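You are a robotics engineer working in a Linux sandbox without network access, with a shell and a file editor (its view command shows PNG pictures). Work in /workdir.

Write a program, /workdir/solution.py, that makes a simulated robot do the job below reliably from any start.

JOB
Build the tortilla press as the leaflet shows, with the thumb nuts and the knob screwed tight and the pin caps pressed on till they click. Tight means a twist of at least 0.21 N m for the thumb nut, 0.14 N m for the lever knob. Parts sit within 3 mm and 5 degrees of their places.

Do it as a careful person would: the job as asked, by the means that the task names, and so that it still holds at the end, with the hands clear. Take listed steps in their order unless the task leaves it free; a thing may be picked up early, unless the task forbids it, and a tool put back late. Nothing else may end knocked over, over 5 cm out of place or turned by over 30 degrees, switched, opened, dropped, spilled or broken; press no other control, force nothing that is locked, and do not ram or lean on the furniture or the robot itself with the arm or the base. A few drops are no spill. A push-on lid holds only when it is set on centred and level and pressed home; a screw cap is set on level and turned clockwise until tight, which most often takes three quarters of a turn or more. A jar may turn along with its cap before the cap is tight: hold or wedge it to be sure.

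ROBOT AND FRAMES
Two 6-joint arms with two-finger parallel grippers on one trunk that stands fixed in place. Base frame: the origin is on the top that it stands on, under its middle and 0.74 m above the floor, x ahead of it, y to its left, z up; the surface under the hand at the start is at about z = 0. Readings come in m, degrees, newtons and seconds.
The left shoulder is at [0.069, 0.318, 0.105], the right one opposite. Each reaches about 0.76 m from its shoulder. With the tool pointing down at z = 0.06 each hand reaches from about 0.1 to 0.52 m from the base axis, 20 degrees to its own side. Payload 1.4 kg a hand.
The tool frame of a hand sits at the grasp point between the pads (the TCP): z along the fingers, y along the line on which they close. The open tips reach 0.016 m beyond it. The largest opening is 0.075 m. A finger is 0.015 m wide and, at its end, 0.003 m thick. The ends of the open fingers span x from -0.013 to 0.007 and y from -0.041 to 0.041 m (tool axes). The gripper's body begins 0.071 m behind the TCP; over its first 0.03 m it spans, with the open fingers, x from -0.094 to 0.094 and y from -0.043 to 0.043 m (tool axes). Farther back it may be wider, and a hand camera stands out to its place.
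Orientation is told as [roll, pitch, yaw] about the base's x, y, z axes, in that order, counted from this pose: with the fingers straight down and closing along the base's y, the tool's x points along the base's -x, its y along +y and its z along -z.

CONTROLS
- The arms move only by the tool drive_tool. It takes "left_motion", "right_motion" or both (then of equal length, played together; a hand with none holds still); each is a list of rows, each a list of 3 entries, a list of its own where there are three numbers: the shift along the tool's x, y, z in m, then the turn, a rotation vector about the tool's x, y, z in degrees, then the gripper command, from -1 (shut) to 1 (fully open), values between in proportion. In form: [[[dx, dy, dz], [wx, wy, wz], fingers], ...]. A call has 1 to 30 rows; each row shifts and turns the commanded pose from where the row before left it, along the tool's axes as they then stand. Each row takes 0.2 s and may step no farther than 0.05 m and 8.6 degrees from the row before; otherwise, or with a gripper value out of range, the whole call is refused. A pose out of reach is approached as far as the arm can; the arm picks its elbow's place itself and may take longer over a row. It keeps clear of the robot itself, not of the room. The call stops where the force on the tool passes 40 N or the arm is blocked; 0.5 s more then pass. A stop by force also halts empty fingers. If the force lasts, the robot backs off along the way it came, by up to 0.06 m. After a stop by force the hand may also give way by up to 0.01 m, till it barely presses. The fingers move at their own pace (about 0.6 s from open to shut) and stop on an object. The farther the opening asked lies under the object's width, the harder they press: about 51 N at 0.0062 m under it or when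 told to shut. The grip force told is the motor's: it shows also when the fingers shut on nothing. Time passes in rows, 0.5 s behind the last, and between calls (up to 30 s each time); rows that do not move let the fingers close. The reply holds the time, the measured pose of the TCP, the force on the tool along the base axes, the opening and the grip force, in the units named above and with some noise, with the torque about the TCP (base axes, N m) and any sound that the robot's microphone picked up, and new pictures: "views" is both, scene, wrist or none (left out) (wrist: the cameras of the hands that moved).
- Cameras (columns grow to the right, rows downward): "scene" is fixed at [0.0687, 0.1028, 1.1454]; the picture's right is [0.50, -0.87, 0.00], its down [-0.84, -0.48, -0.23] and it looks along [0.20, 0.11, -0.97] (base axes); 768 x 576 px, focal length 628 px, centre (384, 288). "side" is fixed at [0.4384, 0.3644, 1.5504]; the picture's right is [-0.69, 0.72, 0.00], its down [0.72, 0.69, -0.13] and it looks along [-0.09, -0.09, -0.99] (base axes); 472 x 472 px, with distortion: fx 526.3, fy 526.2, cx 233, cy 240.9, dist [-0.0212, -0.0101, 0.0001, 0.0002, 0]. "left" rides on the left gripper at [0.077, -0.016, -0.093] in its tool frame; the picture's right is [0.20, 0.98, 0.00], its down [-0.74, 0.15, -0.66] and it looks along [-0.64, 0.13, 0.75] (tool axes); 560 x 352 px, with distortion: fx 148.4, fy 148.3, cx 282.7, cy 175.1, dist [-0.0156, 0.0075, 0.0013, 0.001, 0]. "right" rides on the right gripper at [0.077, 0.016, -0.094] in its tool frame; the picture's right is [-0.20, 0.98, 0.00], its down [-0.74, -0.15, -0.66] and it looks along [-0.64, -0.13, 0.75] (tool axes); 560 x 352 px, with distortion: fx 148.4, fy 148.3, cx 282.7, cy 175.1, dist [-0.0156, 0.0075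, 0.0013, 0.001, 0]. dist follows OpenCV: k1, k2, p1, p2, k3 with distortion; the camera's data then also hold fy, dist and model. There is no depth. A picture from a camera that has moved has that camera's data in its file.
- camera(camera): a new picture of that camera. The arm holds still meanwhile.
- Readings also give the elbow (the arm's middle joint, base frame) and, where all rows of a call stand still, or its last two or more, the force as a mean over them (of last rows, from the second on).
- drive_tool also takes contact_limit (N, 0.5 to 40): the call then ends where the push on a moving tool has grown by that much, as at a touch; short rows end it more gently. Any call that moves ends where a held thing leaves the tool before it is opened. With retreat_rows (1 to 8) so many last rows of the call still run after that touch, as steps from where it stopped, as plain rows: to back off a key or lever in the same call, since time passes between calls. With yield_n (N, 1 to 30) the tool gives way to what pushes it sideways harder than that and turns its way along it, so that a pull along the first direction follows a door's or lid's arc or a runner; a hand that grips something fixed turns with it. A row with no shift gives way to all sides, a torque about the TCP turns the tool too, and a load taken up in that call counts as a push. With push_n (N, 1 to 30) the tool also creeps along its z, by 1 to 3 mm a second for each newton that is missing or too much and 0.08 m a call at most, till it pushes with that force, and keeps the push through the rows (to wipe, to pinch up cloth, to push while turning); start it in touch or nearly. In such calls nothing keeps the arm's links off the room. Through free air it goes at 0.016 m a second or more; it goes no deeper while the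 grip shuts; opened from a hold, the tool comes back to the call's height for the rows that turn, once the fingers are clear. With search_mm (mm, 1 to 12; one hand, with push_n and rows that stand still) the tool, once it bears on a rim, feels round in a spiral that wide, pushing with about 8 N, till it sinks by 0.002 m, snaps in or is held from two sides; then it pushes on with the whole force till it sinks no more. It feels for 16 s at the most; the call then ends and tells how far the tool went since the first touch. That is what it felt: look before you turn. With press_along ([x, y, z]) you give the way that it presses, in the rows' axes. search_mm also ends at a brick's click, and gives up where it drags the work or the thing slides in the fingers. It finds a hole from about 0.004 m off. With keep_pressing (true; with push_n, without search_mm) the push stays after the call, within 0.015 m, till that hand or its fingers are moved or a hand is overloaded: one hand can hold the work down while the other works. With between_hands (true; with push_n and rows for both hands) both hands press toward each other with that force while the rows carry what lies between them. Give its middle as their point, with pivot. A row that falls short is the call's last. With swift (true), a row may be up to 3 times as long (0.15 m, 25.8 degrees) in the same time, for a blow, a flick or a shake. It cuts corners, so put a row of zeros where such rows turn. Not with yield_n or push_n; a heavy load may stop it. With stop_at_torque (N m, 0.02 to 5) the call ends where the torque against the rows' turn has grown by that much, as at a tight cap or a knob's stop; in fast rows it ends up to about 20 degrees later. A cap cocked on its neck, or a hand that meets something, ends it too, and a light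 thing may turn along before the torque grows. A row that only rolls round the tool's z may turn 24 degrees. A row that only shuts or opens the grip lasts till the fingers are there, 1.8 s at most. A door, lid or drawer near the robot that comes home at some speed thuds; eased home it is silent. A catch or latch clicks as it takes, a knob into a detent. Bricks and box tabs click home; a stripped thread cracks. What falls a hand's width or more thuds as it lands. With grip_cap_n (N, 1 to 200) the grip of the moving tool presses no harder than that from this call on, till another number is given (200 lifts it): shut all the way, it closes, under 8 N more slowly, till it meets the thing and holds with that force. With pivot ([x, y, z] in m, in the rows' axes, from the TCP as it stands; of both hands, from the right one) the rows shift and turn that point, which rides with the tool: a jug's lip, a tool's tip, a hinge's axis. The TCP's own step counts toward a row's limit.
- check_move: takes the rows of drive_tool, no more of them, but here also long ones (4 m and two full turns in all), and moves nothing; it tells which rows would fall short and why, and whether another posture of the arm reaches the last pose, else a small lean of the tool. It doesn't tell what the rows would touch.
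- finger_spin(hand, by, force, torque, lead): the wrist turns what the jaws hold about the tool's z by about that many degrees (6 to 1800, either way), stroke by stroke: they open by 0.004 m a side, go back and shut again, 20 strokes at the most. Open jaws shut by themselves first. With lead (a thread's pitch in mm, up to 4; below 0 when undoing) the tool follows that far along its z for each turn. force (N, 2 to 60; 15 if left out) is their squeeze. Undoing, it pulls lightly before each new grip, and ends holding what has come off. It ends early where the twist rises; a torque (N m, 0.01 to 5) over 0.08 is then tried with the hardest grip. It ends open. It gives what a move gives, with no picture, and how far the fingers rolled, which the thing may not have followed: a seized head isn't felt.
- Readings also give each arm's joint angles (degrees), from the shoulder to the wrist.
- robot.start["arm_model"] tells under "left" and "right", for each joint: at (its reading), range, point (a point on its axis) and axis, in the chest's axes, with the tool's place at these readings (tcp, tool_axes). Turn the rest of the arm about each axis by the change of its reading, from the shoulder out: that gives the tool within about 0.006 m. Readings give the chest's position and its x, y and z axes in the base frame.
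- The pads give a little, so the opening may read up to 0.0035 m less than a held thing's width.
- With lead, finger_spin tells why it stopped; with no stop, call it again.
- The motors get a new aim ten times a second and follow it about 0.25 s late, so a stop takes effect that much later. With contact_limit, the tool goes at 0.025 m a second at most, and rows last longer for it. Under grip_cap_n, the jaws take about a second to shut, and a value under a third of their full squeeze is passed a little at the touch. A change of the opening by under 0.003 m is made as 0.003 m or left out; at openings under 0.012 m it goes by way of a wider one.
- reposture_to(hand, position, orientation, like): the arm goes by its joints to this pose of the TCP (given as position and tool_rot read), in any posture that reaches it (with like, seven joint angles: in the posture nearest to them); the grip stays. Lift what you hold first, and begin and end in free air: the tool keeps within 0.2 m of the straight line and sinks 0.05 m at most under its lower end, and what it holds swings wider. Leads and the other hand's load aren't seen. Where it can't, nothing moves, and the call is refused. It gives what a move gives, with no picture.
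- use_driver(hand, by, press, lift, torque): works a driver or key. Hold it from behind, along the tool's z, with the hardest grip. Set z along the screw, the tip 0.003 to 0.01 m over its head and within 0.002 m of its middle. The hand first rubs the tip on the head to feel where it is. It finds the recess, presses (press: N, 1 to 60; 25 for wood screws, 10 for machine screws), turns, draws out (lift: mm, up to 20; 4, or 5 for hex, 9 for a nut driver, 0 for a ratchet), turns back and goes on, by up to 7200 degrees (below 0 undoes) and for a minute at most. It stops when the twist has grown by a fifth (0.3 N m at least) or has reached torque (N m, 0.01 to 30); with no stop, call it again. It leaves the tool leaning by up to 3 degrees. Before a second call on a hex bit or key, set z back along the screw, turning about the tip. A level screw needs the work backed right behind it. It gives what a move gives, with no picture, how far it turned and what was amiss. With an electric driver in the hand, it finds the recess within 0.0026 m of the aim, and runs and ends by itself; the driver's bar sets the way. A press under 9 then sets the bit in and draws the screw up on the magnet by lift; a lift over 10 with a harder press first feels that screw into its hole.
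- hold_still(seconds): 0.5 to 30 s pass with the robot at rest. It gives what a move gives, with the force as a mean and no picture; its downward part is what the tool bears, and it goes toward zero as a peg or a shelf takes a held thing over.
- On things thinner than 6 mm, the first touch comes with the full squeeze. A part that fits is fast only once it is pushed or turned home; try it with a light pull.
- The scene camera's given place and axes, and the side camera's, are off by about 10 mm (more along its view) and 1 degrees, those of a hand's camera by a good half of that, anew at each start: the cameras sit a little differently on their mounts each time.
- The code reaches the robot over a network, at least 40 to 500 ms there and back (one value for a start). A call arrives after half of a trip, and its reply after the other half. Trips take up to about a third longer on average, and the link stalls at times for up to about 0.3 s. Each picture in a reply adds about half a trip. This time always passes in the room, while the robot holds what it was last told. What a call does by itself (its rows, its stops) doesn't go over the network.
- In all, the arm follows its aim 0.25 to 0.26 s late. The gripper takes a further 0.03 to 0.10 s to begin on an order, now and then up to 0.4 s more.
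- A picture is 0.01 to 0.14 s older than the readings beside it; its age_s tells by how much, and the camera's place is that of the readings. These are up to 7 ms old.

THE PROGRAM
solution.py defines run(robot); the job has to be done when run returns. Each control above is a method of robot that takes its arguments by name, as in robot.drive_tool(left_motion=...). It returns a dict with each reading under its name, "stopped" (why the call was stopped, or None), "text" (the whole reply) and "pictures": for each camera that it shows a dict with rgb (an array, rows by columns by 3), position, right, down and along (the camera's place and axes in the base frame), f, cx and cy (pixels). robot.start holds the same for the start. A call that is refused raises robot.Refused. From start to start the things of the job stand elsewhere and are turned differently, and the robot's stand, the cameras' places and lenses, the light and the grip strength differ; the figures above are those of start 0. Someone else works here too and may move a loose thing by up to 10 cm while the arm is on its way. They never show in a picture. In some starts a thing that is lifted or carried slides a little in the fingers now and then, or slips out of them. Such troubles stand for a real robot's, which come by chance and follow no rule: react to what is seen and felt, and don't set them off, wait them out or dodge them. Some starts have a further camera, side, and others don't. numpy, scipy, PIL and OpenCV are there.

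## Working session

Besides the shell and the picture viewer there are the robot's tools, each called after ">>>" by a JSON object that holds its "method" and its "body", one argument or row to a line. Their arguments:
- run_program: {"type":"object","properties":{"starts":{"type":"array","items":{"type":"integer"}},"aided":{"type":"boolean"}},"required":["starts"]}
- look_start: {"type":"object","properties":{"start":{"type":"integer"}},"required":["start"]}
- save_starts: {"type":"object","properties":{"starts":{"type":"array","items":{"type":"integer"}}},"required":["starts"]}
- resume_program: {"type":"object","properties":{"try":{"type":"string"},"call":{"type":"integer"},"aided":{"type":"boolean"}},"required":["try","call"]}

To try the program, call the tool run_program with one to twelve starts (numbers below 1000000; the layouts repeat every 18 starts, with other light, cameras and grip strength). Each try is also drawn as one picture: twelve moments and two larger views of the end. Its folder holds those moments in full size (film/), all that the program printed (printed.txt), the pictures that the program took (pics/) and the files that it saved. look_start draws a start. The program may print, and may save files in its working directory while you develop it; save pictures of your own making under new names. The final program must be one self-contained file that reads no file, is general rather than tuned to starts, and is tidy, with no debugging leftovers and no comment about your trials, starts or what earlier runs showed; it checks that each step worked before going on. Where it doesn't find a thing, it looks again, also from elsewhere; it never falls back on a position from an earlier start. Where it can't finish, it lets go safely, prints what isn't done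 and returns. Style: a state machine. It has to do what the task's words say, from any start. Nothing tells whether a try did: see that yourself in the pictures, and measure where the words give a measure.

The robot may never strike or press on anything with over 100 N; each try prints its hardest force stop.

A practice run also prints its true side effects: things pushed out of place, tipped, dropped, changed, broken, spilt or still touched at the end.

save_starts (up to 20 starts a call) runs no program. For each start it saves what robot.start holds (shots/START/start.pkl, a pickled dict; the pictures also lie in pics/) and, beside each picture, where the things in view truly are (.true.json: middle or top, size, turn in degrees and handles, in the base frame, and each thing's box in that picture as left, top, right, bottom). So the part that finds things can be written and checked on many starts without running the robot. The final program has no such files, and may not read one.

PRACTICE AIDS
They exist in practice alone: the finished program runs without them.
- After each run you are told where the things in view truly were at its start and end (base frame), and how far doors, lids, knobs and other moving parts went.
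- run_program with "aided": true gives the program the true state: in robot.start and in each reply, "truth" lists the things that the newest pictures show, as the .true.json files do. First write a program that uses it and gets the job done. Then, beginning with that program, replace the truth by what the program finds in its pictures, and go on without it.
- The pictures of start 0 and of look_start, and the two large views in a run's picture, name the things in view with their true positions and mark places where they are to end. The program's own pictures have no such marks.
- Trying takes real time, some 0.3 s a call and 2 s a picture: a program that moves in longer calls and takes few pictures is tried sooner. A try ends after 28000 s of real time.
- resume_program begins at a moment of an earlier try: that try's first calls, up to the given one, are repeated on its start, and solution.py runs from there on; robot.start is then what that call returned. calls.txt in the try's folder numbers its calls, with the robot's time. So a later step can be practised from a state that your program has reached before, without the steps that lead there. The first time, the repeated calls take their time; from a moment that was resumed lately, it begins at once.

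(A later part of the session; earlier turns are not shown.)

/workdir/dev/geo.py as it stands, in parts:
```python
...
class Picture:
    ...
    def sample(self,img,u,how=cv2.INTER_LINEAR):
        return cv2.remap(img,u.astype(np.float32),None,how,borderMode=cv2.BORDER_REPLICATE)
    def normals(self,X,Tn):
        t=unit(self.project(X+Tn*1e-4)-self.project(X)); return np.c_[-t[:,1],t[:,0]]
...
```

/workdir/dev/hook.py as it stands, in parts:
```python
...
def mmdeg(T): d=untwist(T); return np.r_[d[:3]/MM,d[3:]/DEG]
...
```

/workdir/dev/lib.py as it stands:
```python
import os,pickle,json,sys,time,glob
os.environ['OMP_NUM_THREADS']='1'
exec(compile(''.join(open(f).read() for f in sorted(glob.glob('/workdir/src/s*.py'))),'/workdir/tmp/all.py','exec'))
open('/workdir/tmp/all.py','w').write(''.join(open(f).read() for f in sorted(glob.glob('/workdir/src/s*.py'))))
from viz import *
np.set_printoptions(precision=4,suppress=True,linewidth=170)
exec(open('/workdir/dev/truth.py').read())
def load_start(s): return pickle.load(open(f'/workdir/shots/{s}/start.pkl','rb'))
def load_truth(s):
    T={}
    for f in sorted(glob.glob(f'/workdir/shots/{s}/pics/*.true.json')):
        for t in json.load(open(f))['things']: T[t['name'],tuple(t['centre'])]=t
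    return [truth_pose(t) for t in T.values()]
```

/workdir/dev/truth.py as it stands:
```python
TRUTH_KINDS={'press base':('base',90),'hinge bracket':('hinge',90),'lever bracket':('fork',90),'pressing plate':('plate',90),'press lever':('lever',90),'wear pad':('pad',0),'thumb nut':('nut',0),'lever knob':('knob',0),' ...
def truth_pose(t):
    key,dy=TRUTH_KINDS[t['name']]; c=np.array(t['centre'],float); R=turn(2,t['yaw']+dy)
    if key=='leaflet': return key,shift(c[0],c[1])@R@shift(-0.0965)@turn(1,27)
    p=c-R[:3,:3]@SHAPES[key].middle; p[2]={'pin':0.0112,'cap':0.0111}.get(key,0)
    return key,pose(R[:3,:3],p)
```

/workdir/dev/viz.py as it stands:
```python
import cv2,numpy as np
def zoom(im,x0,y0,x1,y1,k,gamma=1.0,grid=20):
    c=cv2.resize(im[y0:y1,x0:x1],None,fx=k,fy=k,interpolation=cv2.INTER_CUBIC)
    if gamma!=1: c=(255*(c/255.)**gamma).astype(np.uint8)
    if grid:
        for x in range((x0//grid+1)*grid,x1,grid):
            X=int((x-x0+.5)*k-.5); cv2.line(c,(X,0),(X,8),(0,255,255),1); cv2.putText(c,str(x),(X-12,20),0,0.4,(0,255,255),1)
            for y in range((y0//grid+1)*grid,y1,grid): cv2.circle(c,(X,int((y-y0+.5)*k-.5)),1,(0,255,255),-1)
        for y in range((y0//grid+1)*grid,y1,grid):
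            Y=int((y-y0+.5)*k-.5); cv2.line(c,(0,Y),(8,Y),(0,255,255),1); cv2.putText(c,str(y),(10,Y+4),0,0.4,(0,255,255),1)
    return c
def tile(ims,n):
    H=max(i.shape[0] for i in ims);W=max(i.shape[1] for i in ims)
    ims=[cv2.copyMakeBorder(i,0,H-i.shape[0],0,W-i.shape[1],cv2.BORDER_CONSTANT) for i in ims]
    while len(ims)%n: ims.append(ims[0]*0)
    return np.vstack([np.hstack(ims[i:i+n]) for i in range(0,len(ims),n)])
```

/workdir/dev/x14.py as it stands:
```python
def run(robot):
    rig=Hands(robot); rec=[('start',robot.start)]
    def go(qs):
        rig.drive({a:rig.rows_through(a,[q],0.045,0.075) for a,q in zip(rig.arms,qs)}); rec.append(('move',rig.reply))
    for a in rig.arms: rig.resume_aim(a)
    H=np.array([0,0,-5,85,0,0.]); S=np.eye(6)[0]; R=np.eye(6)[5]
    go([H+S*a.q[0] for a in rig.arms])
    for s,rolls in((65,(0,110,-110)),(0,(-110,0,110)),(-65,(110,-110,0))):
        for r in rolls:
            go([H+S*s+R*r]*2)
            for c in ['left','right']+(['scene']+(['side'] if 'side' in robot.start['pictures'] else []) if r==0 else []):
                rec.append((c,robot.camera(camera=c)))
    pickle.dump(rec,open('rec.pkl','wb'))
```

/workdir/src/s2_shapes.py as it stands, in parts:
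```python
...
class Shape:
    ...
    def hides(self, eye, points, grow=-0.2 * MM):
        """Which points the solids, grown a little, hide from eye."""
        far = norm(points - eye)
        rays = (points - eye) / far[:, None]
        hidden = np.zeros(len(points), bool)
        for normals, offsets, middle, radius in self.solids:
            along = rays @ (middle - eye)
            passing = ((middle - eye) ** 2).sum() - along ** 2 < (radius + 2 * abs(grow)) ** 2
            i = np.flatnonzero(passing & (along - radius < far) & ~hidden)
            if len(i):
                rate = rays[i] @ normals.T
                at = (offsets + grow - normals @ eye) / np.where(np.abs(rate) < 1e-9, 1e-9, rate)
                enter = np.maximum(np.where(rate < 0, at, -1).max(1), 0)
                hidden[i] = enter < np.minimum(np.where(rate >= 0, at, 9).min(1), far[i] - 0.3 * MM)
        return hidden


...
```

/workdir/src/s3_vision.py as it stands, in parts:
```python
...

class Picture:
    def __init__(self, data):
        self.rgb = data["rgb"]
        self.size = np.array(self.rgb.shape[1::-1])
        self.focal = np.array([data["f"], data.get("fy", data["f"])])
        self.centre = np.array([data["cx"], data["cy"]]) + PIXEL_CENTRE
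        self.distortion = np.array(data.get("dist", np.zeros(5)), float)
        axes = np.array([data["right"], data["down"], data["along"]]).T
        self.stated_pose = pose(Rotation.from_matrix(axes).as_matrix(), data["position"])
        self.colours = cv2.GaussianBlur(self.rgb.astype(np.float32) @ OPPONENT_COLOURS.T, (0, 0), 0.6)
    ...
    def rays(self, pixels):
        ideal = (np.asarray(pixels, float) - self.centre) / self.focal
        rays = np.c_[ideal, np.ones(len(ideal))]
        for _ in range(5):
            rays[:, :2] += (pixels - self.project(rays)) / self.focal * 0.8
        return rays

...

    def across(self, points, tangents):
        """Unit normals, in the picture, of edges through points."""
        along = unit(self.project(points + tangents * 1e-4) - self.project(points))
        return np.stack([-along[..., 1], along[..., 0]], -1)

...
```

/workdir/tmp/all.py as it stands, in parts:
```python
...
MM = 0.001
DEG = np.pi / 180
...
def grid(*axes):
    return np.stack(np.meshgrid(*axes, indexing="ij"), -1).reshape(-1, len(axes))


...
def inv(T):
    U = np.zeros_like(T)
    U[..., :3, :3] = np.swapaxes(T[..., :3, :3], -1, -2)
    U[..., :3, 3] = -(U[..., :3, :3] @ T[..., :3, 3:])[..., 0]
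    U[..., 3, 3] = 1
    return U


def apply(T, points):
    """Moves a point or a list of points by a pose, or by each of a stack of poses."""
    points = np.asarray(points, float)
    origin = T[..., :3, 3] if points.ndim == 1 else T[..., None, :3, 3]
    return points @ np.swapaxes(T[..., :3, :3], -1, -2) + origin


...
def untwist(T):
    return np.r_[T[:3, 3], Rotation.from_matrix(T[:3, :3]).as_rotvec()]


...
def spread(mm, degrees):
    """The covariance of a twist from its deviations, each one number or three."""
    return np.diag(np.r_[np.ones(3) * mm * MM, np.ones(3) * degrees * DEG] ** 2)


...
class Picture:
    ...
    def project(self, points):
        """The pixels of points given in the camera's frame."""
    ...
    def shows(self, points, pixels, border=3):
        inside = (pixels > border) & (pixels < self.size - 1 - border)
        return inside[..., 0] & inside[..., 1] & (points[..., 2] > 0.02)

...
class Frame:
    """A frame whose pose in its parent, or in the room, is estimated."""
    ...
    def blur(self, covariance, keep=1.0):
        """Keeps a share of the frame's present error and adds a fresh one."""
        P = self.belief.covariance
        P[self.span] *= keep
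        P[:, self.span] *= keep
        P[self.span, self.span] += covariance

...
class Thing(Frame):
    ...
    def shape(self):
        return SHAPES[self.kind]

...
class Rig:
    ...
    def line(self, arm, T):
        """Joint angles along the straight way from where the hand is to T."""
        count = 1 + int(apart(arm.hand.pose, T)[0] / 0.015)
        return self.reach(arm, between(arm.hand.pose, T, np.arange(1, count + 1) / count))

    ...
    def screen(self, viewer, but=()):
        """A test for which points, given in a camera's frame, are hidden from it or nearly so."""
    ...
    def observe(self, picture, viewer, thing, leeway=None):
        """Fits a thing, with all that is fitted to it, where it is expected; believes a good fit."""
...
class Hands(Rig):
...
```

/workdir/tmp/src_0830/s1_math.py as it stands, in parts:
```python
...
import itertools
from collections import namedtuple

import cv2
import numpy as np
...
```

>>> {"method": "run_program", "body": {
  "starts": [1,2,4,6,8,12,14,15]
}}

```text
start 1: the program ran to its end; ended at 47 s after 36 calls; force stops 1, the hardest at 40 N; side effects: none; picture: runs/029_start1/film.png
truly, at the start (base frame, m): press base middle [0.366, -0.252, 0.021], turned -81.0 degrees; hinge bracket middle [0.184, -0.089, 0.025], turned 177.0 degrees; lever bracket middle [0.128, -0.477, 0.046], turned 133.0 degrees; pressing plate middle [0.47, 0.142, 0.031], turned -73.0 degrees; pivot pin middle [0.321, -0.054, 0.011], turned 45.0 degrees; wear pad middle [0.147, -0.26, 0.009], turned -79.0 degrees; press lever middle [0.519, -0.637, 0.017], turned 15.0 degrees; pivot pin middle [0.38, -0.042, 0.011], turned 45.0 degrees; thumb nut middle [0.469, -0.031, 0.008], turned 79.0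 degrees; thumb nut middle [0.192, 0.006, 0.008], turned -84.0 degrees; thumb nut middle [0.425, -0.512, 0.008], turned 156.0 degrees; thumb nut middle [0.161, -0.379, 0.008], turned -85.0 degrees; pin cap middle [0.257, -0.4, 0.011], turned -3.0 degrees; pin cap middle [0.473, -0.414, 0.011], turned -25.0 degrees; lever knob middle [0.237, -0.461, 0.017], turned 1.0 degrees; pin rest middle [0.352, -0.059, 0.007], turned -79.0 degrees
truly, at the end (base frame, m): press base middle [0.366, -0.252, 0.021], turned -81.0 degrees; hinge bracket middle [0.184, -0.089, 0.025], turned 177.0 degrees; lever bracket middle [0.128, -0.477, 0.046], turned 133.0 degrees; pressing plate middle [0.47, 0.142, 0.031], turned -73.0 degrees; pivot pin middle [0.321, -0.054, 0.011], turned 45.0 degrees; wear pad middle [0.147, -0.26, 0.009], turned -79.0 degrees; press lever middle [0.519, -0.637, 0.017], turned 15.0 degrees; pivot pin middle [0.38, -0.042, 0.011], turned 45.0 degrees; thumb nut middle [0.469, -0.031, 0.008], turned 79.0 degrees; thumb nut middle [0.192, 0.006, 0.008], turned -84.0 degrees; thumb nut middle [0.425, -0.512, 0.008], turned 156.0 degrees; thumb nut middle [0.161, -0.379, 0.008], turned -85.0 degrees; pin cap middle [0.257, -0.4, 0.011], turned -3.0 degrees; pin cap middle [0.473, -0.414, 0.011], turned -25.0 degrees; lever knob middle [0.237, -0.461, 0.017], turned 1.0 degrees; pin rest middle [0.352, -0.059, 0.007], turned -79.0 degrees

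start 2: the program ran to its end; ended at 44 s after 36 calls; force stops 0; side effects: none; picture: runs/029_start2/film.png
truly, at the start (base frame, m): press base middle [0.382, 0.164, 0.021], turned -89.0 degrees; hinge bracket middle [0.159, 0.399, 0.025], turned -73.0 degrees; lever bracket middle [0.156, 0.111, 0.046], turned -82.0 degrees; pressing plate middle [0.445, 0.494, 0.031], turned -98.0 degrees; pivot pin middle [0.296, 0.312, 0.011], turned 42.0 degrees; wear pad middle [0.487, -0.115, 0.009], turned 86.0 degrees; press lever middle [0.212, -0.158, 0.017], turned -122.0 degrees; pivot pin middle [0.356, 0.32, 0.011], turned 42.0 degrees; thumb nut middle [0.289, -0.015, 0.008], turned 81.0 degrees; thumb nut middle [0.488, 0.315, 0.008], turned 30.0 degrees; thumb nut middle [0.084, 0.149, 0.008], turned 67.0 degrees; thumb nut middle [0.492, -0.247, 0.008], turned 59.0 degrees; pin cap middle [0.445, 0.025, 0.011], turned -3.0 degrees; pin cap middle [0.417, -0.041, 0.011], turned -16.0 degrees; lever knob middle [0.567, -0.136, 0.017], turned -39.0 degrees; pin rest middle [0.328, 0.305, 0.007], turned -82.0 degrees
truly, at the end (base frame, m): press base middle [0.382, 0.164, 0.021], turned -89.0 degrees; hinge bracket middle [0.159, 0.399, 0.025], turned -73.0 degrees; lever bracket middle [0.156, 0.111, 0.046], turned -82.0 degrees; pressing plate middle [0.445, 0.494, 0.031], turned -98.0 degrees; pivot pin middle [0.296, 0.312, 0.011], turned 42.0 degrees; wear pad middle [0.487, -0.115, 0.009], turned 86.0 degrees; press lever middle [0.212, -0.158, 0.017], turned -122.0 degrees; pivot pin middle [0.356, 0.32, 0.011], turned 42.0 degrees; thumb nut middle [0.289, -0.015, 0.008], turned 81.0 degrees; thumb nut middle [0.488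, 0.315, 0.008], turned 30.0 degrees; thumb nut middle [0.084, 0.149, 0.008], turned 67.0 degrees; thumb nut middle [0.492, -0.247, 0.008], turned 59.0 degrees; pin cap middle [0.445, 0.025, 0.011], turned -3.0 degrees; pin cap middle [0.417, -0.041, 0.011], turned -16.0 degrees; lever knob middle [0.567, -0.136, 0.017], turned -39.0 degrees; pin rest middle [0.328, 0.305, 0.007], turned -82.0 degrees

start 4: the program ran to its end; ended at 41 s after 36 calls; force stops 0; side effects: none; picture: runs/029_start4/film.png
truly, at the start (base frame, m): press base middle [0.365, 0.055, 0.021], turned -90.0 degrees; hinge bracket middle [0.225, 0.415, 0.025], turned 111.0 degrees; lever bracket middle [0.156, -0.19, 0.046], turned -176.0 degrees; pressing plate middle [0.489, 0.477, 0.031], turned 1.0 degrees; pivot pin middle [0.428, 0.251, 0.011], turned 21.0 degrees; wear pad middle [0.372, -0.251, 0.009], turned -128.0 degrees; press lever middle [0.372, -0.432, 0.017], turned 69.0 degrees; pivot pin middle [0.487, 0.238, 0.011], turned 21.0 degrees; thumb nut middle [0.113, 0.098, 0.008], turned 131.0 degrees; thumb nut middle [0.399, -0.151, 0.008], turned -117.0 degrees; thumb nut middle [0.2, -0.133, 0.008], turned -106.0 degrees; thumb nut middle [0.516, -0.252, 0.008], turned 173.0 degrees; pin cap middle [0.231, -0.089, 0.011], turned -30.0 degrees; pin cap middle [0.306, -0.087, 0.011], turned -23.0 degrees; lever knob middle [0.458, -0.12, 0.017], turned 1.0 degrees; pin rest middle [0.455, 0.234, 0.007], turned -103.0 degrees
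truly, at the end (base frame, m): press base middle [0.365, 0.055, 0.021], turned -90.0 degrees; hinge bracket middle [0.225, 0.415, 0.025], turned 111.0 degrees; lever bracket middle [0.156, -0.19, 0.046], turned -176.0 degrees; pressing plate middle [0.489, 0.477, 0.031], turned 1.0 degrees; pivot pin middle [0.428, 0.251, 0.011], turned 21.0 degrees; wear pad middle [0.372, -0.251, 0.009], turned -128.0 degrees; press lever middle [0.372, -0.432, 0.017], turned 69.0 degrees; pivot pin middle [0.487, 0.238, 0.011], turned 21.0 degrees; thumb nut middle [0.113, 0.098, 0.008], turned 131.0 degrees; thumb nut middle [0.399, -0.151, 0.008], turned -117.0 degrees; thumb nut middle [0.2, -0.133, 0.008], turned -106.0 degrees; thumb nut middle [0.516, -0.252, 0.008], turned 173.0 degrees; pin cap middle [0.231, -0.089, 0.011], turned -30.0 degrees; pin cap middle [0.306, -0.087, 0.011], turned -23.0 degrees; lever knob middle [0.458, -0.12, 0.017], turned 1.0 degrees; pin rest middle [0.455, 0.234, 0.007], turned -103.0 degrees

start 6: the program ran to its end; ended at 39 s after 36 calls; force stops 0; side effects: none; picture: runs/029_start6/film.png
truly, at the start (base frame, m): press base middle [0.365, -0.045, 0.021], turned -90.0 degrees; hinge bracket middle [0.098, 0.13, 0.025], turned -179.0 degrees; lever bracket middle [0.339, -0.306, 0.046], turned 89.0 degrees; pressing plate middle [0.545, 0.386, 0.031], turned -18.0 degrees; pivot pin middle [0.315, 0.15, 0.011], turned 30.0 degrees; wear pad middle [0.203, -0.248, 0.009], turned -31.0 degrees; press lever middle [0.323, -0.529, 0.017], turned 67.0 degrees; pivot pin middle [0.375, 0.147, 0.011], turned 30.0 degrees; thumb nut middle [0.332, 0.293, 0.008], turned -10.0 degrees; thumb nut middle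 [0.449, 0.118, 0.008], turned -14.0 degrees; thumb nut middle [0.449, -0.247, 0.008], turned 88.0 degrees; thumb nut middle [0.561, -0.43, 0.008], turned -166.0 degrees; pin cap middle [0.289, -0.215, 0.011], turned -31.0 degrees; pin cap middle [0.404, -0.182, 0.011], turned -35.0 degrees; lever knob middle [0.458, -0.41, 0.017], turned -22.0 degrees; pin rest middle [0.344, 0.137, 0.007], turned -93.0 degrees
truly, at the end (base frame, m): press base middle [0.365, -0.045, 0.021], turned -90.0 degrees; hinge bracket middle [0.098, 0.13, 0.025], turned -179.0 degrees; lever bracket middle [0.339, -0.306, 0.046], turned 89.0 degrees; pressing plate middle [0.545, 0.386, 0.031], turned -18.0 degrees; pivot pin middle [0.315, 0.15, 0.011], turned 30.0 degrees; wear pad middle [0.203, -0.248, 0.009], turned -31.0 degrees; press lever middle [0.323, -0.529, 0.017], turned 67.0 degrees; pivot pin middle [0.375, 0.147, 0.011], turned 30.0 degrees; thumb nut middle [0.332, 0.293, 0.008], turned -10.0 degrees; thumb nut middle [0.449, 0.118, 0.008], turned -14.0 degrees; thumb nut middle [0.449, -0.247, 0.008], turned 88.0 degrees; thumb nut middle [0.561, -0.43, 0.008], turned -166.0 degrees; pin cap middle [0.289, -0.215, 0.011], turned -31.0 degrees; pin cap middle [0.404, -0.182, 0.011], turned -35.0 degrees; lever knob middle [0.458, -0.41, 0.017], turned -22.0 degrees; pin rest middle [0.344, 0.137, 0.007], turned -93.0 degrees

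start 8: the program ran to its end; ended at 35 s after 36 calls; force stops 0; side effects: none; picture: runs/029_start8/film.png
truly, at the start (base frame, m): press base middle [0.349, 0.255, 0.021], turned -90.0 degrees; hinge bracket middle [0.259, 0.54, 0.025], turned -141.0 degrees; lever bracket middle [0.086, 0.119, 0.046], turned -77.0 degrees; pressing plate middle [0.533, 0.668, 0.031], turned -109.0 degrees; pivot pin middle [0.361, 0.42, 0.011], turned 37.0 degrees; wear pad middle [0.433, -0.176, 0.009], turned -176.0 degrees; press lever middle [0.608, -0.11, 0.017], turned 32.0 degrees; pivot pin middle [0.421, 0.423, 0.011], turned 37.0 degrees; thumb nut middle [0.258, 0.426, 0.008], turned -168.0 degrees; thumb nut middle [0.499, 0.421, 0.008], turned 150.0 degrees; thumb nut middle [0.455, 0.041, 0.008], turned -146.0 degrees; thumb nut middle [0.287, 0.019, 0.008], turned -173.0 degrees; pin cap middle [0.352, 0.086, 0.011], turned -43.0 degrees; pin cap middle [0.462, 0.087, 0.011], turned -10.0 degrees; lever knob middle [0.395, 0.039, 0.017], turned -85.0 degrees; pin rest middle [0.391, 0.41, 0.007], turned -87.0 degrees
truly, at the end (base frame, m): press base middle [0.349, 0.255, 0.021], turned -90.0 degrees; hinge bracket middle [0.259, 0.54, 0.025], turned -141.0 degrees; lever bracket middle [0.086, 0.119, 0.046], turned -77.0 degrees; pressing plate middle [0.533, 0.668, 0.031], turned -109.0 degrees; pivot pin middle [0.361, 0.42, 0.011], turned 37.0 degrees; wear pad middle [0.433, -0.176, 0.009], turned -176.0 degrees; press lever middle [0.608, -0.11, 0.017], turned 32.0 degrees; pivot pin middle [0.421, 0.423, 0.011], turned 37.0 degrees; thumb nut middle [0.258, 0.426, 0.008], turned -168.0 degrees; thumb nut middle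 [0.499, 0.421, 0.008], turned 150.0 degrees; thumb nut middle [0.455, 0.041, 0.008], turned -146.0 degrees; thumb nut middle [0.287, 0.019, 0.008], turned -173.0 degrees; pin cap middle [0.352, 0.086, 0.011], turned -43.0 degrees; pin cap middle [0.462, 0.087, 0.011], turned -10.0 degrees; lever knob middle [0.395, 0.039, 0.017], turned -85.0 degrees; pin rest middle [0.391, 0.41, 0.007], turned -87.0 degrees

start 12: the program ran to its end; ended at 45 s after 36 calls; force stops 0; side effects: none; picture: runs/029_start12/film.png
truly, at the start (base frame, m): press base middle [0.342, -0.045, 0.021], turned -93.0 degrees; hinge bracket middle [0.226, 0.353, 0.025], turned 53.0 degrees; lever bracket middle [0.438, -0.538, 0.046], turned -158.0 degrees; pressing plate middle [0.482, 0.38, 0.031], turned -18.0 degrees; pivot pin middle [0.37, 0.155, 0.011], turned 16.0 degrees; wear pad middle [0.326, -0.314, 0.009], turned -24.0 degrees; press lever middle [0.275, -0.386, 0.017], turned 94.0 degrees; pivot pin middle [0.427, 0.137, 0.011], turned 16.0 degrees; thumb nut middle [0.089, 0.065, 0.008], turned -152.0 degrees; thumb nut middle [0.17, 0.203, 0.008], turned 25.0 degrees; thumb nut middle [0.258, -0.203, 0.008], turned 146.0 degrees; thumb nut middle [0.481, -0.291, 0.008], turned -74.0 degrees; pin cap middle [0.341, -0.249, 0.011], turned -43.0 degrees; pin cap middle [0.337, -0.208, 0.011], turned -15.0 degrees; lever knob middle [0.136, -0.216, 0.017], turned -91.0 degrees; pin rest middle [0.395, 0.135, 0.007], turned -108.0 degrees
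truly, at the end (base frame, m): press base middle [0.342, -0.045, 0.021], turned -93.0 degrees; hinge bracket middle [0.226, 0.353, 0.025], turned 53.0 degrees; lever bracket middle [0.438, -0.538, 0.046], turned -158.0 degrees; pressing plate middle [0.482, 0.38, 0.031], turned -18.0 degrees; pivot pin middle [0.37, 0.155, 0.011], turned 16.0 degrees; wear pad middle [0.326, -0.314, 0.009], turned -24.0 degrees; press lever middle [0.275, -0.386, 0.017], turned 94.0 degrees; pivot pin middle [0.427, 0.137, 0.011], turned 16.0 degrees; thumb nut middle [0.089, 0.065, 0.008], turned -152.0 degrees; thumb nut middle [0.17, 0.203, 0.008], turned 25.0 degrees; thumb nut middle [0.258, -0.203, 0.008], turned 146.0 degrees; thumb nut middle [0.481, -0.291, 0.008], turned -74.0 degrees; pin cap middle [0.341, -0.249, 0.011], turned -43.0 degrees; pin cap middle [0.337, -0.208, 0.011], turned -15.0 degrees; lever knob middle [0.136, -0.216, 0.017], turned -91.0 degrees; pin rest middle [0.395, 0.135, 0.007], turned -108.0 degrees

start 14: the program ran to its end; ended at 41 s after 36 calls; force stops 1, the hardest at 40 N; side effects: none; picture: runs/029_start14/film.png
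truly, at the start (base frame, m): press base middle [0.369, 0.242, 0.021], turned -90.0 degrees; hinge bracket middle [0.145, 0.527, 0.025], turned -135.0 degrees; lever bracket middle [0.332, -0.095, 0.046], turned -147.0 degrees; pressing plate middle [0.389, 0.592, 0.031], turned -74.0 degrees; pivot pin middle [0.31, 0.404, 0.011], turned 41.0 degrees; wear pad middle [0.294, 0.063, 0.009], turned 93.0 degrees; press lever middle [0.55, -0.182, 0.017], turned 163.0 degrees; pivot pin middle [0.37, 0.411, 0.011], turned 41.0 degrees; thumb nut middle [0.074, 0.169, 0.008], turned -68.0 degrees; thumb nut middle [0.423, 0.407, 0.008], turned 44.0 degrees; thumb nut middle [0.171, 0.367, 0.008], turned 93.0 degrees; thumb nut middle [0.178, 0.182, 0.008], turned 18.0 degrees; pin cap middle [0.415, 0.063, 0.011], turned -36.0 degrees; pin cap middle [0.424, 0.107, 0.011], turned 2.0 degrees; lever knob middle [0.183, 0.101, 0.017], turned -73.0 degrees; pin rest middle [0.341, 0.397, 0.007], turned -83.0 degrees
truly, at the end (base frame, m): press base middle [0.369, 0.242, 0.021], turned -90.0 degrees; hinge bracket middle [0.145, 0.527, 0.025], turned -135.0 degrees; lever bracket middle [0.332, -0.095, 0.046], turned -147.0 degrees; pressing plate middle [0.389, 0.592, 0.031], turned -74.0 degrees; pivot pin middle [0.31, 0.404, 0.011], turned 41.0 degrees; wear pad middle [0.294, 0.063, 0.009], turned 93.0 degrees; press lever middle [0.55, -0.182, 0.017], turned 163.0 degrees; pivot pin middle [0.37, 0.411, 0.011], turned 41.0 degrees; thumb nut middle [0.074, 0.169, 0.008], turned -68.0 degrees; thumb nut middle [0.423, 0.407, 0.008], turned 44.0 degrees; thumb nut middle [0.171, 0.367, 0.008], turned 93.0 degrees; thumb nut middle [0.178, 0.182, 0.008], turned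 18.0 degrees; pin cap middle [0.415, 0.063, 0.011], turned -36.0 degrees; pin cap middle [0.424, 0.107, 0.011], turned 2.0 degrees; lever knob middle [0.183, 0.101, 0.017], turned -73.0 degrees; pin rest middle [0.341, 0.397, 0.007], turned -83.0 degrees

start 15: the program ran to its end; ended at 51 s after 36 calls; force stops 0; side effects: none; picture: runs/029_start15/film.png
truly, at the start (base frame, m): press base middle [0.3, -0.023, 0.021], turned -90.0 degrees; hinge bracket middle [0.177, 0.325, 0.025], turned -117.0 degrees; lever bracket middle [0.448, -0.282, 0.046], turned 3.0 degrees; pressing plate middle [0.454, 0.435, 0.031], turned 13.0 degrees; pivot pin middle [0.277, 0.175, 0.011], turned 44.0 degrees; wear pad middle [0.42, -0.464, 0.009], turned -161.0 degrees; press lever middle [0.19, -0.449, 0.017], turned -85.0 degrees; pivot pin middle [0.336, 0.185, 0.011], turned 44.0 degrees; thumb nut middle [0.203, 0.148, 0.008], turned 163.0 degrees; thumb nut middle [0.395, 0.155, 0.008], turned -46.0 degrees; thumb nut middle [0.331, -0.26, 0.008], turned -22.0 degrees; thumb nut middle [0.443, -0.196, 0.008], turned -123.0 degrees; pin cap middle [0.26, -0.187, 0.011], turned -49.0 degrees; pin cap middle [0.321, -0.197, 0.011], turned -53.0 degrees; lever knob middle [0.221, -0.299, 0.017], turned -66.0 degrees; pin rest middle [0.309, 0.169, 0.007], turned -80.0 degrees
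truly, at the end (base frame, m): press base middle [0.3, -0.023, 0.021], turned -90.0 degrees; hinge bracket middle [0.177, 0.325, 0.025], turned -117.0 degrees; lever bracket middle [0.448, -0.282, 0.046], turned 3.0 degrees; pressing plate middle [0.454, 0.435, 0.031], turned 13.0 degrees; pivot pin middle [0.277, 0.175, 0.011], turned 44.0 degrees; wear pad middle [0.42, -0.464, 0.009], turned -161.0 degrees; press lever middle [0.19, -0.449, 0.017], turned -85.0 degrees; pivot pin middle [0.336, 0.185, 0.011], turned 44.0 degrees; thumb nut middle [0.203, 0.148, 0.008], turned 163.0 degrees; thumb nut middle [0.395, 0.155, 0.008], turned -46.0 degrees; thumb nut middle [0.331, -0.26, 0.008], turned -22.0 degrees; thumb nut middle [0.443, -0.196, 0.008], turned -123.0 degrees; pin cap middle [0.26, -0.187, 0.011], turned -49.0 degrees; pin cap middle [0.321, -0.197, 0.011], turned -53.0 degrees; lever knob middle [0.221, -0.299, 0.017], turned -66.0 degrees; pin rest middle [0.309, 0.169, 0.007], turned -80.0 degrees
```

```bash
cd /workdir; for s in 1 14; do grep -B1 -A3 "stopped\|force" runs/029_start$s/log.txt | cut -c1-420 | head -7; done; python - <<'E'
import cv2,glob,numpy as np
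for s in(1,14): print(sorted(glob.glob(f'/workdir/runs/029_start{s}/film/*')))
E
```

```text
[3 4s] drive_tool l n=8 p=[314.49 299.21 203.5 ] lag=[-1.73  1.2  -0.34] dq=[ 0.26 -0.31  0.39  0.02 -0.04  0.22] F=[0.5, 0.0, 1.0] M=[0.01, -0.03, 0.01] w=75.1/0.0 r n=8 p=[ 180.48 -527.52  202.26] lag=[ 1.59 -0.57 -1.54] dq=[ 0.44  0.07  0.3  -0.47 -0.32  0.1 ] F=[1.4, -1.5, 2.1] M=[0.02, -0.02, 0.02] w=75.1/0.1   
[4 7s] drive_tool l n=16 p=[304.34 375.8  215.54] lag=[ 136.49 -156.73   11.76] dq=[-39.42  -1.31  -0.56   0.42 -14.73   7.22] F=[0.6, -3.3, -0.7] M=[0.03, 0.0, -0.09] w=75.1/0.0 r n=16 p=[ 300.36 -394.69  201.85] lag=[ 132.79 -327.73   -1.94] dq=[-86.8    0.32   0.15  -0.47   0.51   0.49] F=[0.3, 0.0, -0.2] M=[0.04, -0.02, -0.01] w=75.1/0.0  stopped in row 7 (left hand): the force on the tool passed its limit at 40 
[4 7s] PLAN from [-0.1 -0.3 -4.6 85.  -0.   0.2] now [ 25.6  -1.3  -5.6  85.4 -14.7   7.2]
[4 7s]   row 1 [ 7.8  0.  -5.  85.   0.   0. ] [315. 335. 206.]
[4 7s]   row 2 [16.  0. -5. 85.  0.  0.] [307. 371. 206.]
--
[4 7s]   row 16 [65.  0. -5. 85.  0.  0.] [169. -67. 206.]
[9 31s] drive_tool l n=14 p=[374.33 340.31 213.19] lag=[ 0.01 -1.05 -0.09] dq=[-0.2  -0.15  0.21 -0.23 -0.01 -0.31] F=[0.4, -0.2, 0.6] M=[0.03, -0.01, 0.04] w=75.0/0.0 r n=14 p=[ 373.79 -258.43  211.29] lag=[-0.49  0.05 -1.99] dq=[ 0.07 -0.27  0.74 -0.52 -0.12 -0.07] F=[3.2, 0.1, 1.9] M=[0.02, -0.01, 0.03] w=75.0/0.1   
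[10 33s] drive_tool l n=9 p=[332.48 136.88 212.48] lag=[102.34 104.16  -0.79] dq=[26.93 -0.25  0.41 -0.61 -0.78 -0.19] F=[2.0, 0.1, 1.4] M=[0.0, 0.06, -0.02] w=75.0/0.0 r n=9 p=[ 372.28 -340.31  237.62] lag=[142.34 227.56  24.41] dq=[42.01 -1.21 -0.6   0.54 15.13 -6.7 ] F=[1.3, 2.9, -2.5] M=[-0.16, -0.02, -0.12] w=75.0/0.1  stopped in row 7 (right hand): the force on the tool passed its limit at 40 N (the readings ar
[10 33s] PLAN from [ -0.2  -0.2  -4.8  84.8  -0.  109.7] now [-38.1  -0.3  -4.6  84.4  -0.8 109.8]
[10 33s]   row 1 [ -7.2   0.   -5.   85.    0.  110. ] [378. 301. 216.]
[10 33s]   row 2 [-14.4   0.   -5.   85.    0.  110. ] [376. 261. 216.]
--
[10 33s]   row 9 [-65.   0.  -5.  85.   0. 110.] [ 231. -568.  216.]
['/workdir/runs/029_start1/film/00_0s.png', '/workdir/runs/029_start1/film/01_7s.png', '/workdir/runs/029_start1/film/02_8s.png', '/workdir/runs/029_start1/film/03_14s.png', '/workdir/runs/029_start1/film/04_19s.png', '/workdir/runs/029_start1/film/05_24s.png', '/workdir/runs/029_start1/film/06_24s.png', '/workdir/runs/029_start1/film/07_30s.png', '/workdir/runs/029_start1/film/08_40s.png', '/workdir/runs/029_start1/film/09_45s.png', '/workdir/runs/029_start1/film/10_46s.png', '/workdir/runs/029_start1/film/11_47s.png']
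['/workdir/runs/029_start14/film/00_0s.png', '/workdir/runs/029_start14/film/01_6s.png', '/workdir/runs/029_start14/film/02_7s.png', '/workdir/runs/029_start14/film/03_7s.png', '/workdir/runs/029_start14/film/04_18s.png', '/workdir/runs/029_start14/film/05_26s.png', '/workdir/runs/029_start14/film/06_27s.png', '/workdir/runs/029_start14/film/07_33s.png', '/workdir/runs/029_start14/film/08_39s.png', '/workdir/runs/029_start14/film/09_39s.png', '/workdir/runs/029_start14/film/10_40s.png', '/workdir/runs/029_start14/film/11_41s.png']
```

```bash
cd /workdir; python - <<'E'
import cv2,numpy as np
a=[cv2.imread(f) for f in('/workdir/runs/029_start1/film/01_7s.png','/workdir/runs/029_start14/film/07_33s.png')]
cv2.imwrite('/workdir/tmp/a.png',np.hstack(a))
E
```

```text
(no output)
```

View /workdir/tmp/a.png

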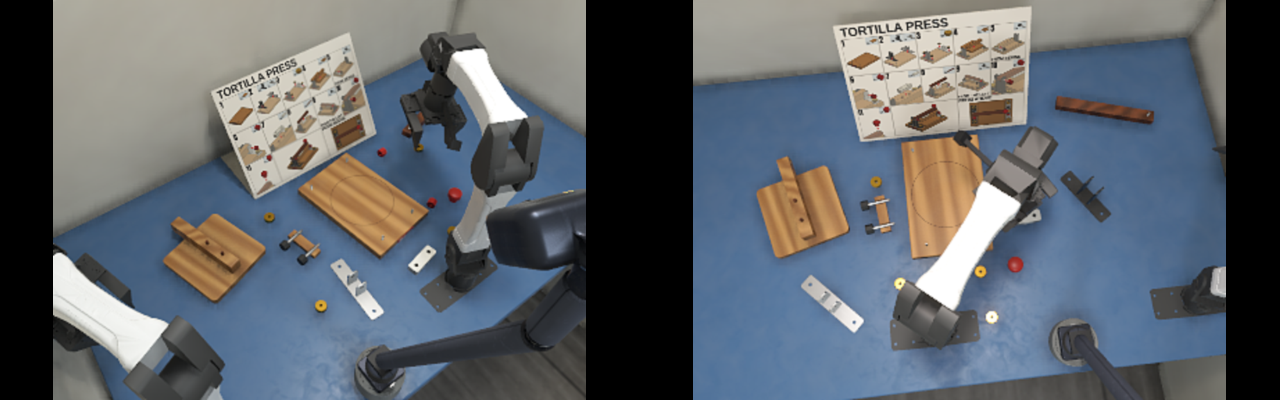

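```bash
cd /workdir/dev
cat > t_top.py <<'E'
from lib import *
xs=np.arange(0.95,-0.35,-0.006); ys=np.arange(1.15,-1.15,-0.006); P=np.c_[grid(xs,ys),np.zeros(len(xs)*len(ys))]
ims=[]
for s in range(18):
    st=load_start(s); out=np.zeros((len(P),3),np.uint8); blue=np.zeros(len(P),bool)
    for c in('left','right','side','scene'):
        if c not in st['pictures']: continue
        p=Picture(st['pictures'][c]); q=apply(inv(p.stated_pose),P); u=p.project(q); ok=p.shows(q,u); u=np.rint(u[ok]).astype(int)
        col=p.rgb[u[:,1],u[:,0]]; f=col.astype(float); b=(f[:,2]-f[:,0])/(f.sum(1)+10)>0.1
        i=np.flatnonzero(ok); w=b|~blue[i]; out[i[w]]=col[w]; blue[i[b]]=True
    im=out.reshape(len(xs),len(ys),3)[...,::-1].copy(); cv2.putText(im,str(s),(5,20),0,.6,(0,255,255),2)
    for y in np.arange(-1,1.01,.2): cv2.line(im,(int((1.15-y)/.006),0),(int((1.15-y)/.006),5),(0,255,255))
    base=next(T for k,T in load_truth(s) if k=='base')
    for dy in(-.68,.68): cv2.line(im,(int((1.15-base[1,3]-dy)/.006),0),(int((1.15-base[1,3]-dy)/.006),250),(0,255,0))
    cv2.line(im,(0,int(.2/.006)),(400,int(.2/.006)),(0,0,255)); ims.append(im)
ims+=[ims[0]*0]*2
cv2.imwrite('/workdir/tmp/a.png',np.vstack([np.hstack(ims[i:i+4]) for i in range(0,20,4)]))
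E
python t_top.py
```

```text
(no output)
```

View /workdir/tmp/a.png

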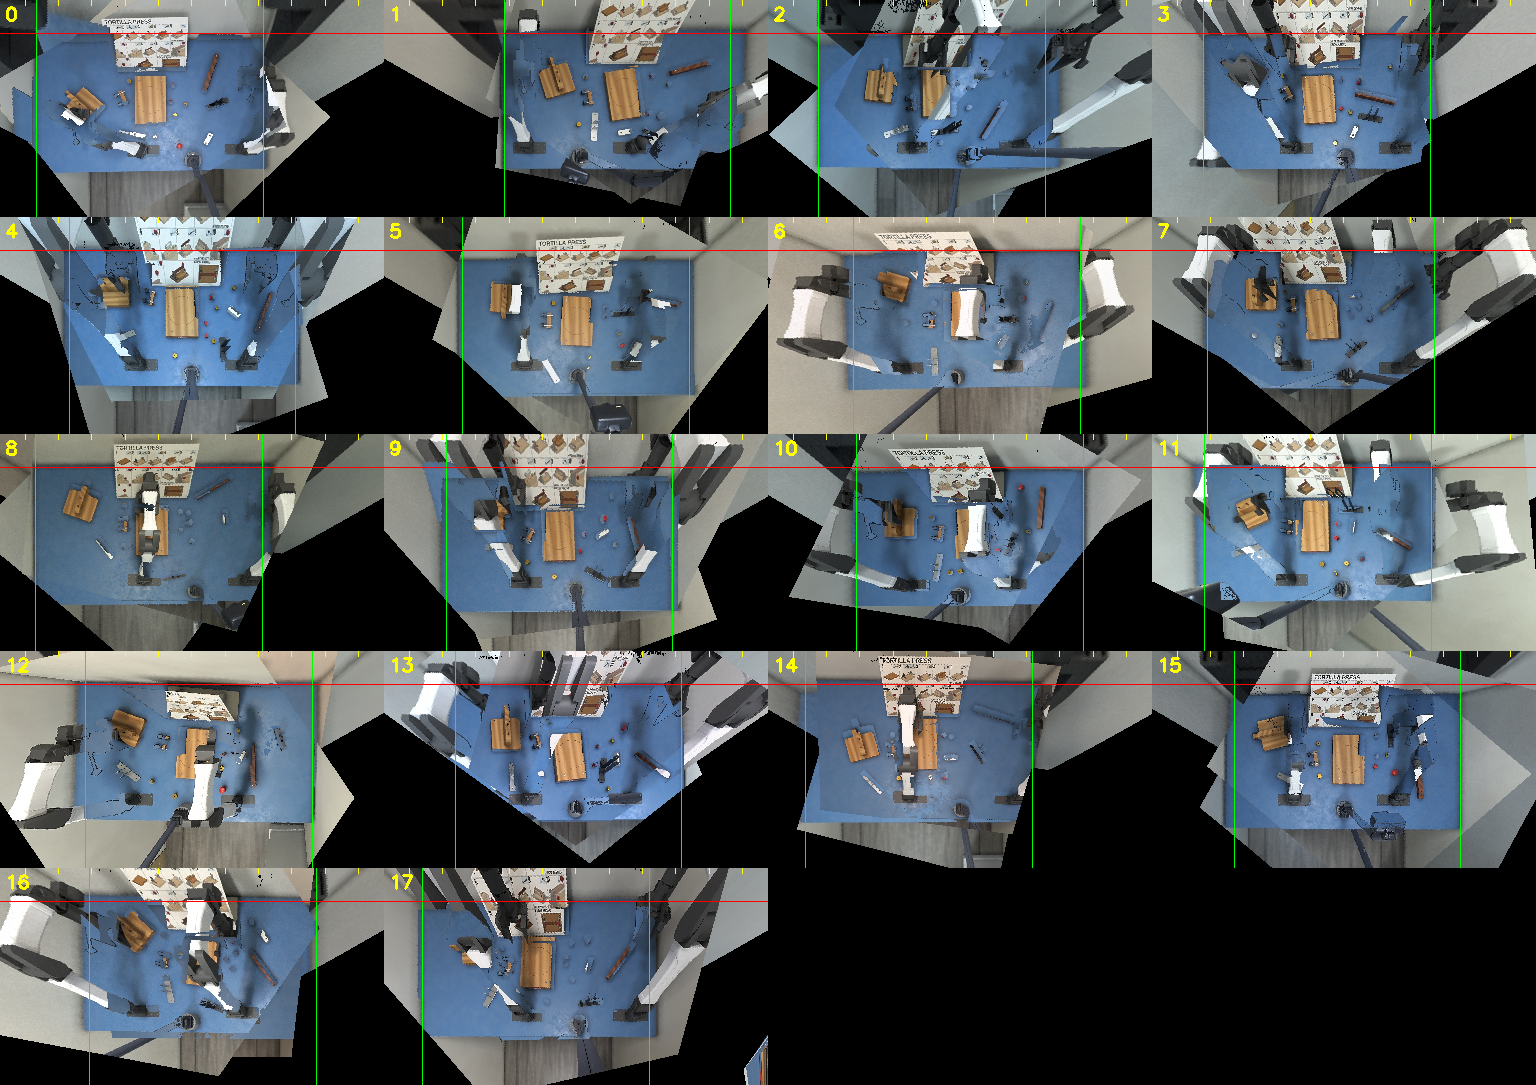

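```bash
cd /workdir/dev; cat > t_col.py <<'E'
from lib import *
from collections import defaultdict
D=defaultdict(list)
PT={'base':[(x,y,26) for x in(-100,0,100) for y in(-40,40)],'plate':[(x,y,18) for x in(-50,50) for y in(-60,60)],'lever':[(x,0,22) for x in(-80,0,60)],'fork':[(0,40,4),(0,-40,4)],'hinge':[(0,45,4),(0,-45,4)],'pad':[(0,0,17)],'nut':[(8,0,15),(-8,0,15),(0,8,15),(0,-8,15)],'knob':[(0,0,28)],'cap':[(0,-9,0)],'pin':[(0,8,0)],'rest':[(0,0,13)]}
for s in range(18):
    st=load_start(s); rig=Hands(type('F',(),{'start':st}))
    for k,T in load_truth(s): rig.things.append(Thing(rig.belief,k,T,spread(.7,.3)))
    for c in('scene','side'):
        if c not in st['pictures']: continue
        p=Picture(st['pictures'][c]); cam=Frame(rig.belief,None,p.stated_pose,spread((10,10,15),1))
        ok=[t for t in sorted(rig.things,key=lambda t:-t.shape.radius) if rig.observe(p,cam,t)]
        f=cv2.GaussianBlur(p.rgb.astype(np.float32),(0,0),.6)
        def samp(P,but):
            q=apply(inv(cam.pose),P); u=p.project(q); v=p.shows(q,u)&~rig.screen(cam,but)(q); u=np.rint(u[v]).astype(int); return f[u[:,1],u[:,0]]
        b=next(t for t in rig.things if t.kind=='base').centre
        tb=samp(np.c_[grid(np.arange(0,.6,.02),b[1]+np.arange(-.6,.6,.02)),np.zeros(1800)],[]); ref=np.median(tb.sum(1)); D['table']+=list(np.c_[tb,tb.sum(1)/ref])
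        for t in ok:
            x=samp(apply(t.pose,np.array(PT[t.kind])*MM),[t]); D[t.kind]+=list(np.c_[x,x.sum(1)/ref])
        if c=='scene': print(s,len(ok),mmdeg(inv(p.stated_pose)@cam.pose).round(1) if 0 else (untwist(inv(p.stated_pose)@cam.pose)/np.r_[[MM]*3,[DEG]*3]).round(1),np.median(tb,0))
for k,v in D.items():
    v=np.array(v); s=v[:,:3].sum(1)+30; pc=lambda a:np.percentile(a,(2,10,50,90,98)).round(2)
    print(f'{k:6}{len(v):6}','B-R',pc((v[:,2]-v[:,0])/s),'R-G',pc((v[:,0]-v[:,1])/s),'bright',pc(v[:,3]))
E
time python t_col.py
```

```text
0 16 [ -0.3  -6.3 -31.9   0.6   0.4   0.9] [ 88.9734 121.3113 163.9375]
1 9 [-0.5 -1.1  9.7 -1.1 -0.4 -0. ] [ 79.3525 105.6635 136.787 ]
2 14 [ -1.8  -1.6 -17.6  -0.9  -0.4   0.8] [ 71.3041 107.9869 149.137 ]
3 0 [0. 0. 0. 0. 0. 0.] [nan nan nan]
4 0 [0. 0. 0. 0. 0. 0.] [nan nan nan]
5 14 [  1.4  -3.1 -13.1  -0.2   0.1  -0. ] [ 87.0751 117.0574 147.537 ]
6 15 [ 10.4  15.3 -17.2  -0.3   0.3   1.3] [ 97.1953 123.6241 152.5718]
7 13 [ -0.  -12.5   5.6  -0.4  -0.6   0.5] [ 71.3387  99.4114 133.1158]
8 16 [11.5 -5.3 -2.2 -1.  -0.7  0.1] [ 78.5112 104.4863 126.9913]
9 0 [-0.  0.  0.  0.  0.  0.] [nan nan nan]
10 15 [-1.4 -3.3 10.4  0.7  0.3  0.2] [ 74.4315 105.376  141.3481]
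11 14 [-1.1  7.1 -7.2 -0.9  0.1  0.8] [ 95.9651 132.3459 169.7298]
12 13 [ 4.9  2.   2.  -0.7 -0.8 -1.1] [101.4532 132.8589 162.0862]
13 13 [-7.7 -1.4 -4.5 -0.   0.6 -0.1] [ 87.0356 119.047  165.3449]
14 15 [ 3.3  1.2 11.9 -0.8 -0.3 -0.7] [ 86.8606 108.9781 138.8399]
15 15 [ -2.3  -2.1 -11.7   0.1   0.1  -0. ] [ 79.0754 110.5891 153.8775]
16 16 [ 2.3 -3.8 -8.2 -0.8 -1.4  0. ] [ 88.5122 118.9074 155.3221]
17 0 [0. 0. 0. 0. 0. 0.] [nan nan nan]
table  31029 B-R [-0.05  0.09  0.16  0.2   0.23] R-G [-0.1  -0.09 -0.08 -0.04  0.02] bright [0.54 0.74 1.   1.21 1.54]
base     145 B-R [-0.26 -0.24 -0.19 -0.15 -0.11] R-G [0.04 0.07 0.09 0.12 0.14] bright [0.99 1.07 1.27 1.4  1.43]
plate     88 B-R [-0.27 -0.25 -0.22 -0.18 -0.11] R-G [0.04 0.08 0.1  0.13 0.14] bright [0.47 0.67 1.01 1.22 1.29]
lever     69 B-R [-0.26 -0.24 -0.19 -0.13 -0.05] R-G [0.04 0.09 0.13 0.16 0.18] bright [0.43 0.48 0.63 0.82 0.94]
hinge     48 B-R [-0.04 -0.03 -0.    0.03  0.05] R-G [-0.03 -0.02 -0.    0.01  0.02] bright [0.89 1.1  1.71 2.13 2.26]
fork      56 B-R [-0.06 -0.03  0.01  0.06  0.09] R-G [-0.04 -0.03 -0.01  0.02  0.03] bright [0.16 0.28 0.56 0.87 0.96]
rest      27 B-R [-0.26 -0.25 -0.2  -0.17 -0.13] R-G [0.06 0.08 0.1  0.13 0.14] bright [0.63 0.67 1.08 1.17 1.23]
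pad       24 B-R [-0.06 -0.04 -0.01  0.02  0.03] R-G [-0.03 -0.01 -0.    0.01  0.03] bright [1.29 1.72 1.91 2.05 2.13]
pin       57 B-R [-0.04 -0.03  0.01  0.05  0.07] R-G [-0.04 -0.03 -0.01  0.02  0.02] bright [0.27 0.33 0.53 0.73 0.81]
knob      28 B-R [-0.43 -0.4  -0.33 -0.18 -0.09] R-G [0.1  0.19 0.32 0.39 0.41] bright [0.52 0.67 0.91 1.23 1.31]
nut      389 B-R [-0.36 -0.34 -0.28 -0.03 -0.  ] R-G [-0.    0.    0.08  0.11  0.13] bright [0.6  0.72 0.98 1.92 2.14]
cap       37 B-R [-0.44 -0.42 -0.36 -0.23 -0.17] R-G [0.17 0.22 0.34 0.4  0.41] bright [0.64 0.8  0.92 1.13 1.23]
numpy/_core/fromnumeric.py:3860: RuntimeWarning: Mean of empty slice.
  return _methods._mean(a, axis=axis, dtype=dtype,
numpy/_core/_methods.py:144: RuntimeWarning: invalid value encountered in divide
  ret = ret.dtype.type(ret / rcount)
numpy/_core/_methods.py:136: RuntimeWarning: invalid value encountered in divide
  ret = um.true_divide(

real	0m14.622s
user	0m14.157s
sys	0m0.440s
```

```bash
cd /workdir; python - <<'E'
import re
p='src/s2_shapes.py'; s=open(p).read()
s=s.replace("""            if len(i):
                rate = rays[i] @ normals.T""","""            if len(i) and (normals @ eye > offsets + grow).any():
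                rate = rays[i] @ normals.T""")
open(p,'w').write(s)
p='src/s3_vision.py'; s=open(p).read()
s=s.replace('''class Picture:
    def __init__''','''def ramp(values, low, high):
    return np.clip((values - low) / (high - low), 0, 1)


class Picture:
    def __init__''')
s=s.replace('''    def across(self, points, tangents):''','''    def sample(self, image, points):
        """An image's values where points of the camera's frame show; zero outside it."""
        pixels = self.project(points)
        shown = self.shows(points, pixels, 1)
        cells = np.rint(pixels).astype(int) * shown[..., None]
        return image[cells[..., 1], cells[..., 0]] * shown

    @cached_property
    def paints(self):
        """For the table and each finish of the parts, how well each pixel matches it (0 to 1)."""
        r, g, b = np.moveaxis(cv2.GaussianBlur(self.rgb.astype(np.float32), (0, 0), 0.8), 2, 0)
        light = r + g + b + 30
        blue, red = (b - r) / light, (r - g) / light
        bluish = (blue > 0.1) & (light > 200)
        if bluish.mean() > 0.03:
            blue -= np.clip(np.median(blue[bluish]) - 0.165, -0.04, 0.05)
        weights = ramp(blue, 0.05, 0.08) * ramp(light, 150, 220)
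        table_blue, table_light = ((cv2.blur(value * weights, (61, 61)) + 0.02 * usual)
                                   / (cv2.blur(weights, (61, 61)) + 0.02)
                                   for value, usual in ((blue, 0.165), (light, 350)))
        shade = light / table_light
        table = ramp(blue / table_blue, 0.4, 0.7) * ramp(shade, 0.3, 0.45) * ramp(shade, 1.6, 1.35)
        warm, scarlet = ramp(blue, -0.04, -0.1), ramp(red, 0.13, 0.22)
        return {"table": table, "any": 1 - table, "red": ramp(red, 0.08, 0.18),
                "wood": warm * ramp(red, 0.28, 0.2), "grey": (1 - table) * (1 - warm),
                "white": (1 - table) * (1 - warm) * ramp(shade, 1, 1.3),
                "brass": np.maximum(warm * (1 - scarlet), ramp(shade, 1.3, 1.6))}

    def across(self, points, tangents):''')
open(p,'w').write(s)
p='src/s1_math.py'; s=open(p).read()
s=s.replace("from collections import namedtuple\n","from collections import namedtuple\nfrom functools import cache, cached_property\n")
open(p,'w').write(s)
E
cd dev; cat > t_pm.py <<'E'
from lib import *
rows=[]
for s,idx in((14,None),(6,None),(12,None)):
    rec=pickle.load(open(f'/workdir/runs/029_start{s}/rec.pkl','rb')); ps=[(c,r) for c,r in rec if c in('scene','left','right')]
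    row=[]
    for c,r in (ps[2],ps[9]):
        p=Picture(r['pictures'][c]); m=p.paints
        vis=np.dstack([m['table']*.5+m['white'],m['wood']*.5+m['white']+m['brass']*.3,np.maximum(m['red'],m['wood']*.5)+m['white']]).clip(0,1)*255
        for im in (p.rgb[...,::-1],vis.astype(np.uint8)): row.append(cv2.resize(im,(int(im.shape[1]*300/im.shape[0]),300),interpolation=cv2.INTER_AREA))
    rows.append(np.hstack(row))
w=max(r.shape[1] for r in rows); cv2.imwrite('/workdir/tmp/a.png',np.vstack([np.pad(r,((0,0),(0,w-r.shape[1]),(0,0))) for r in rows]))
E
python t_pm.py
```

```text
(no output)
```

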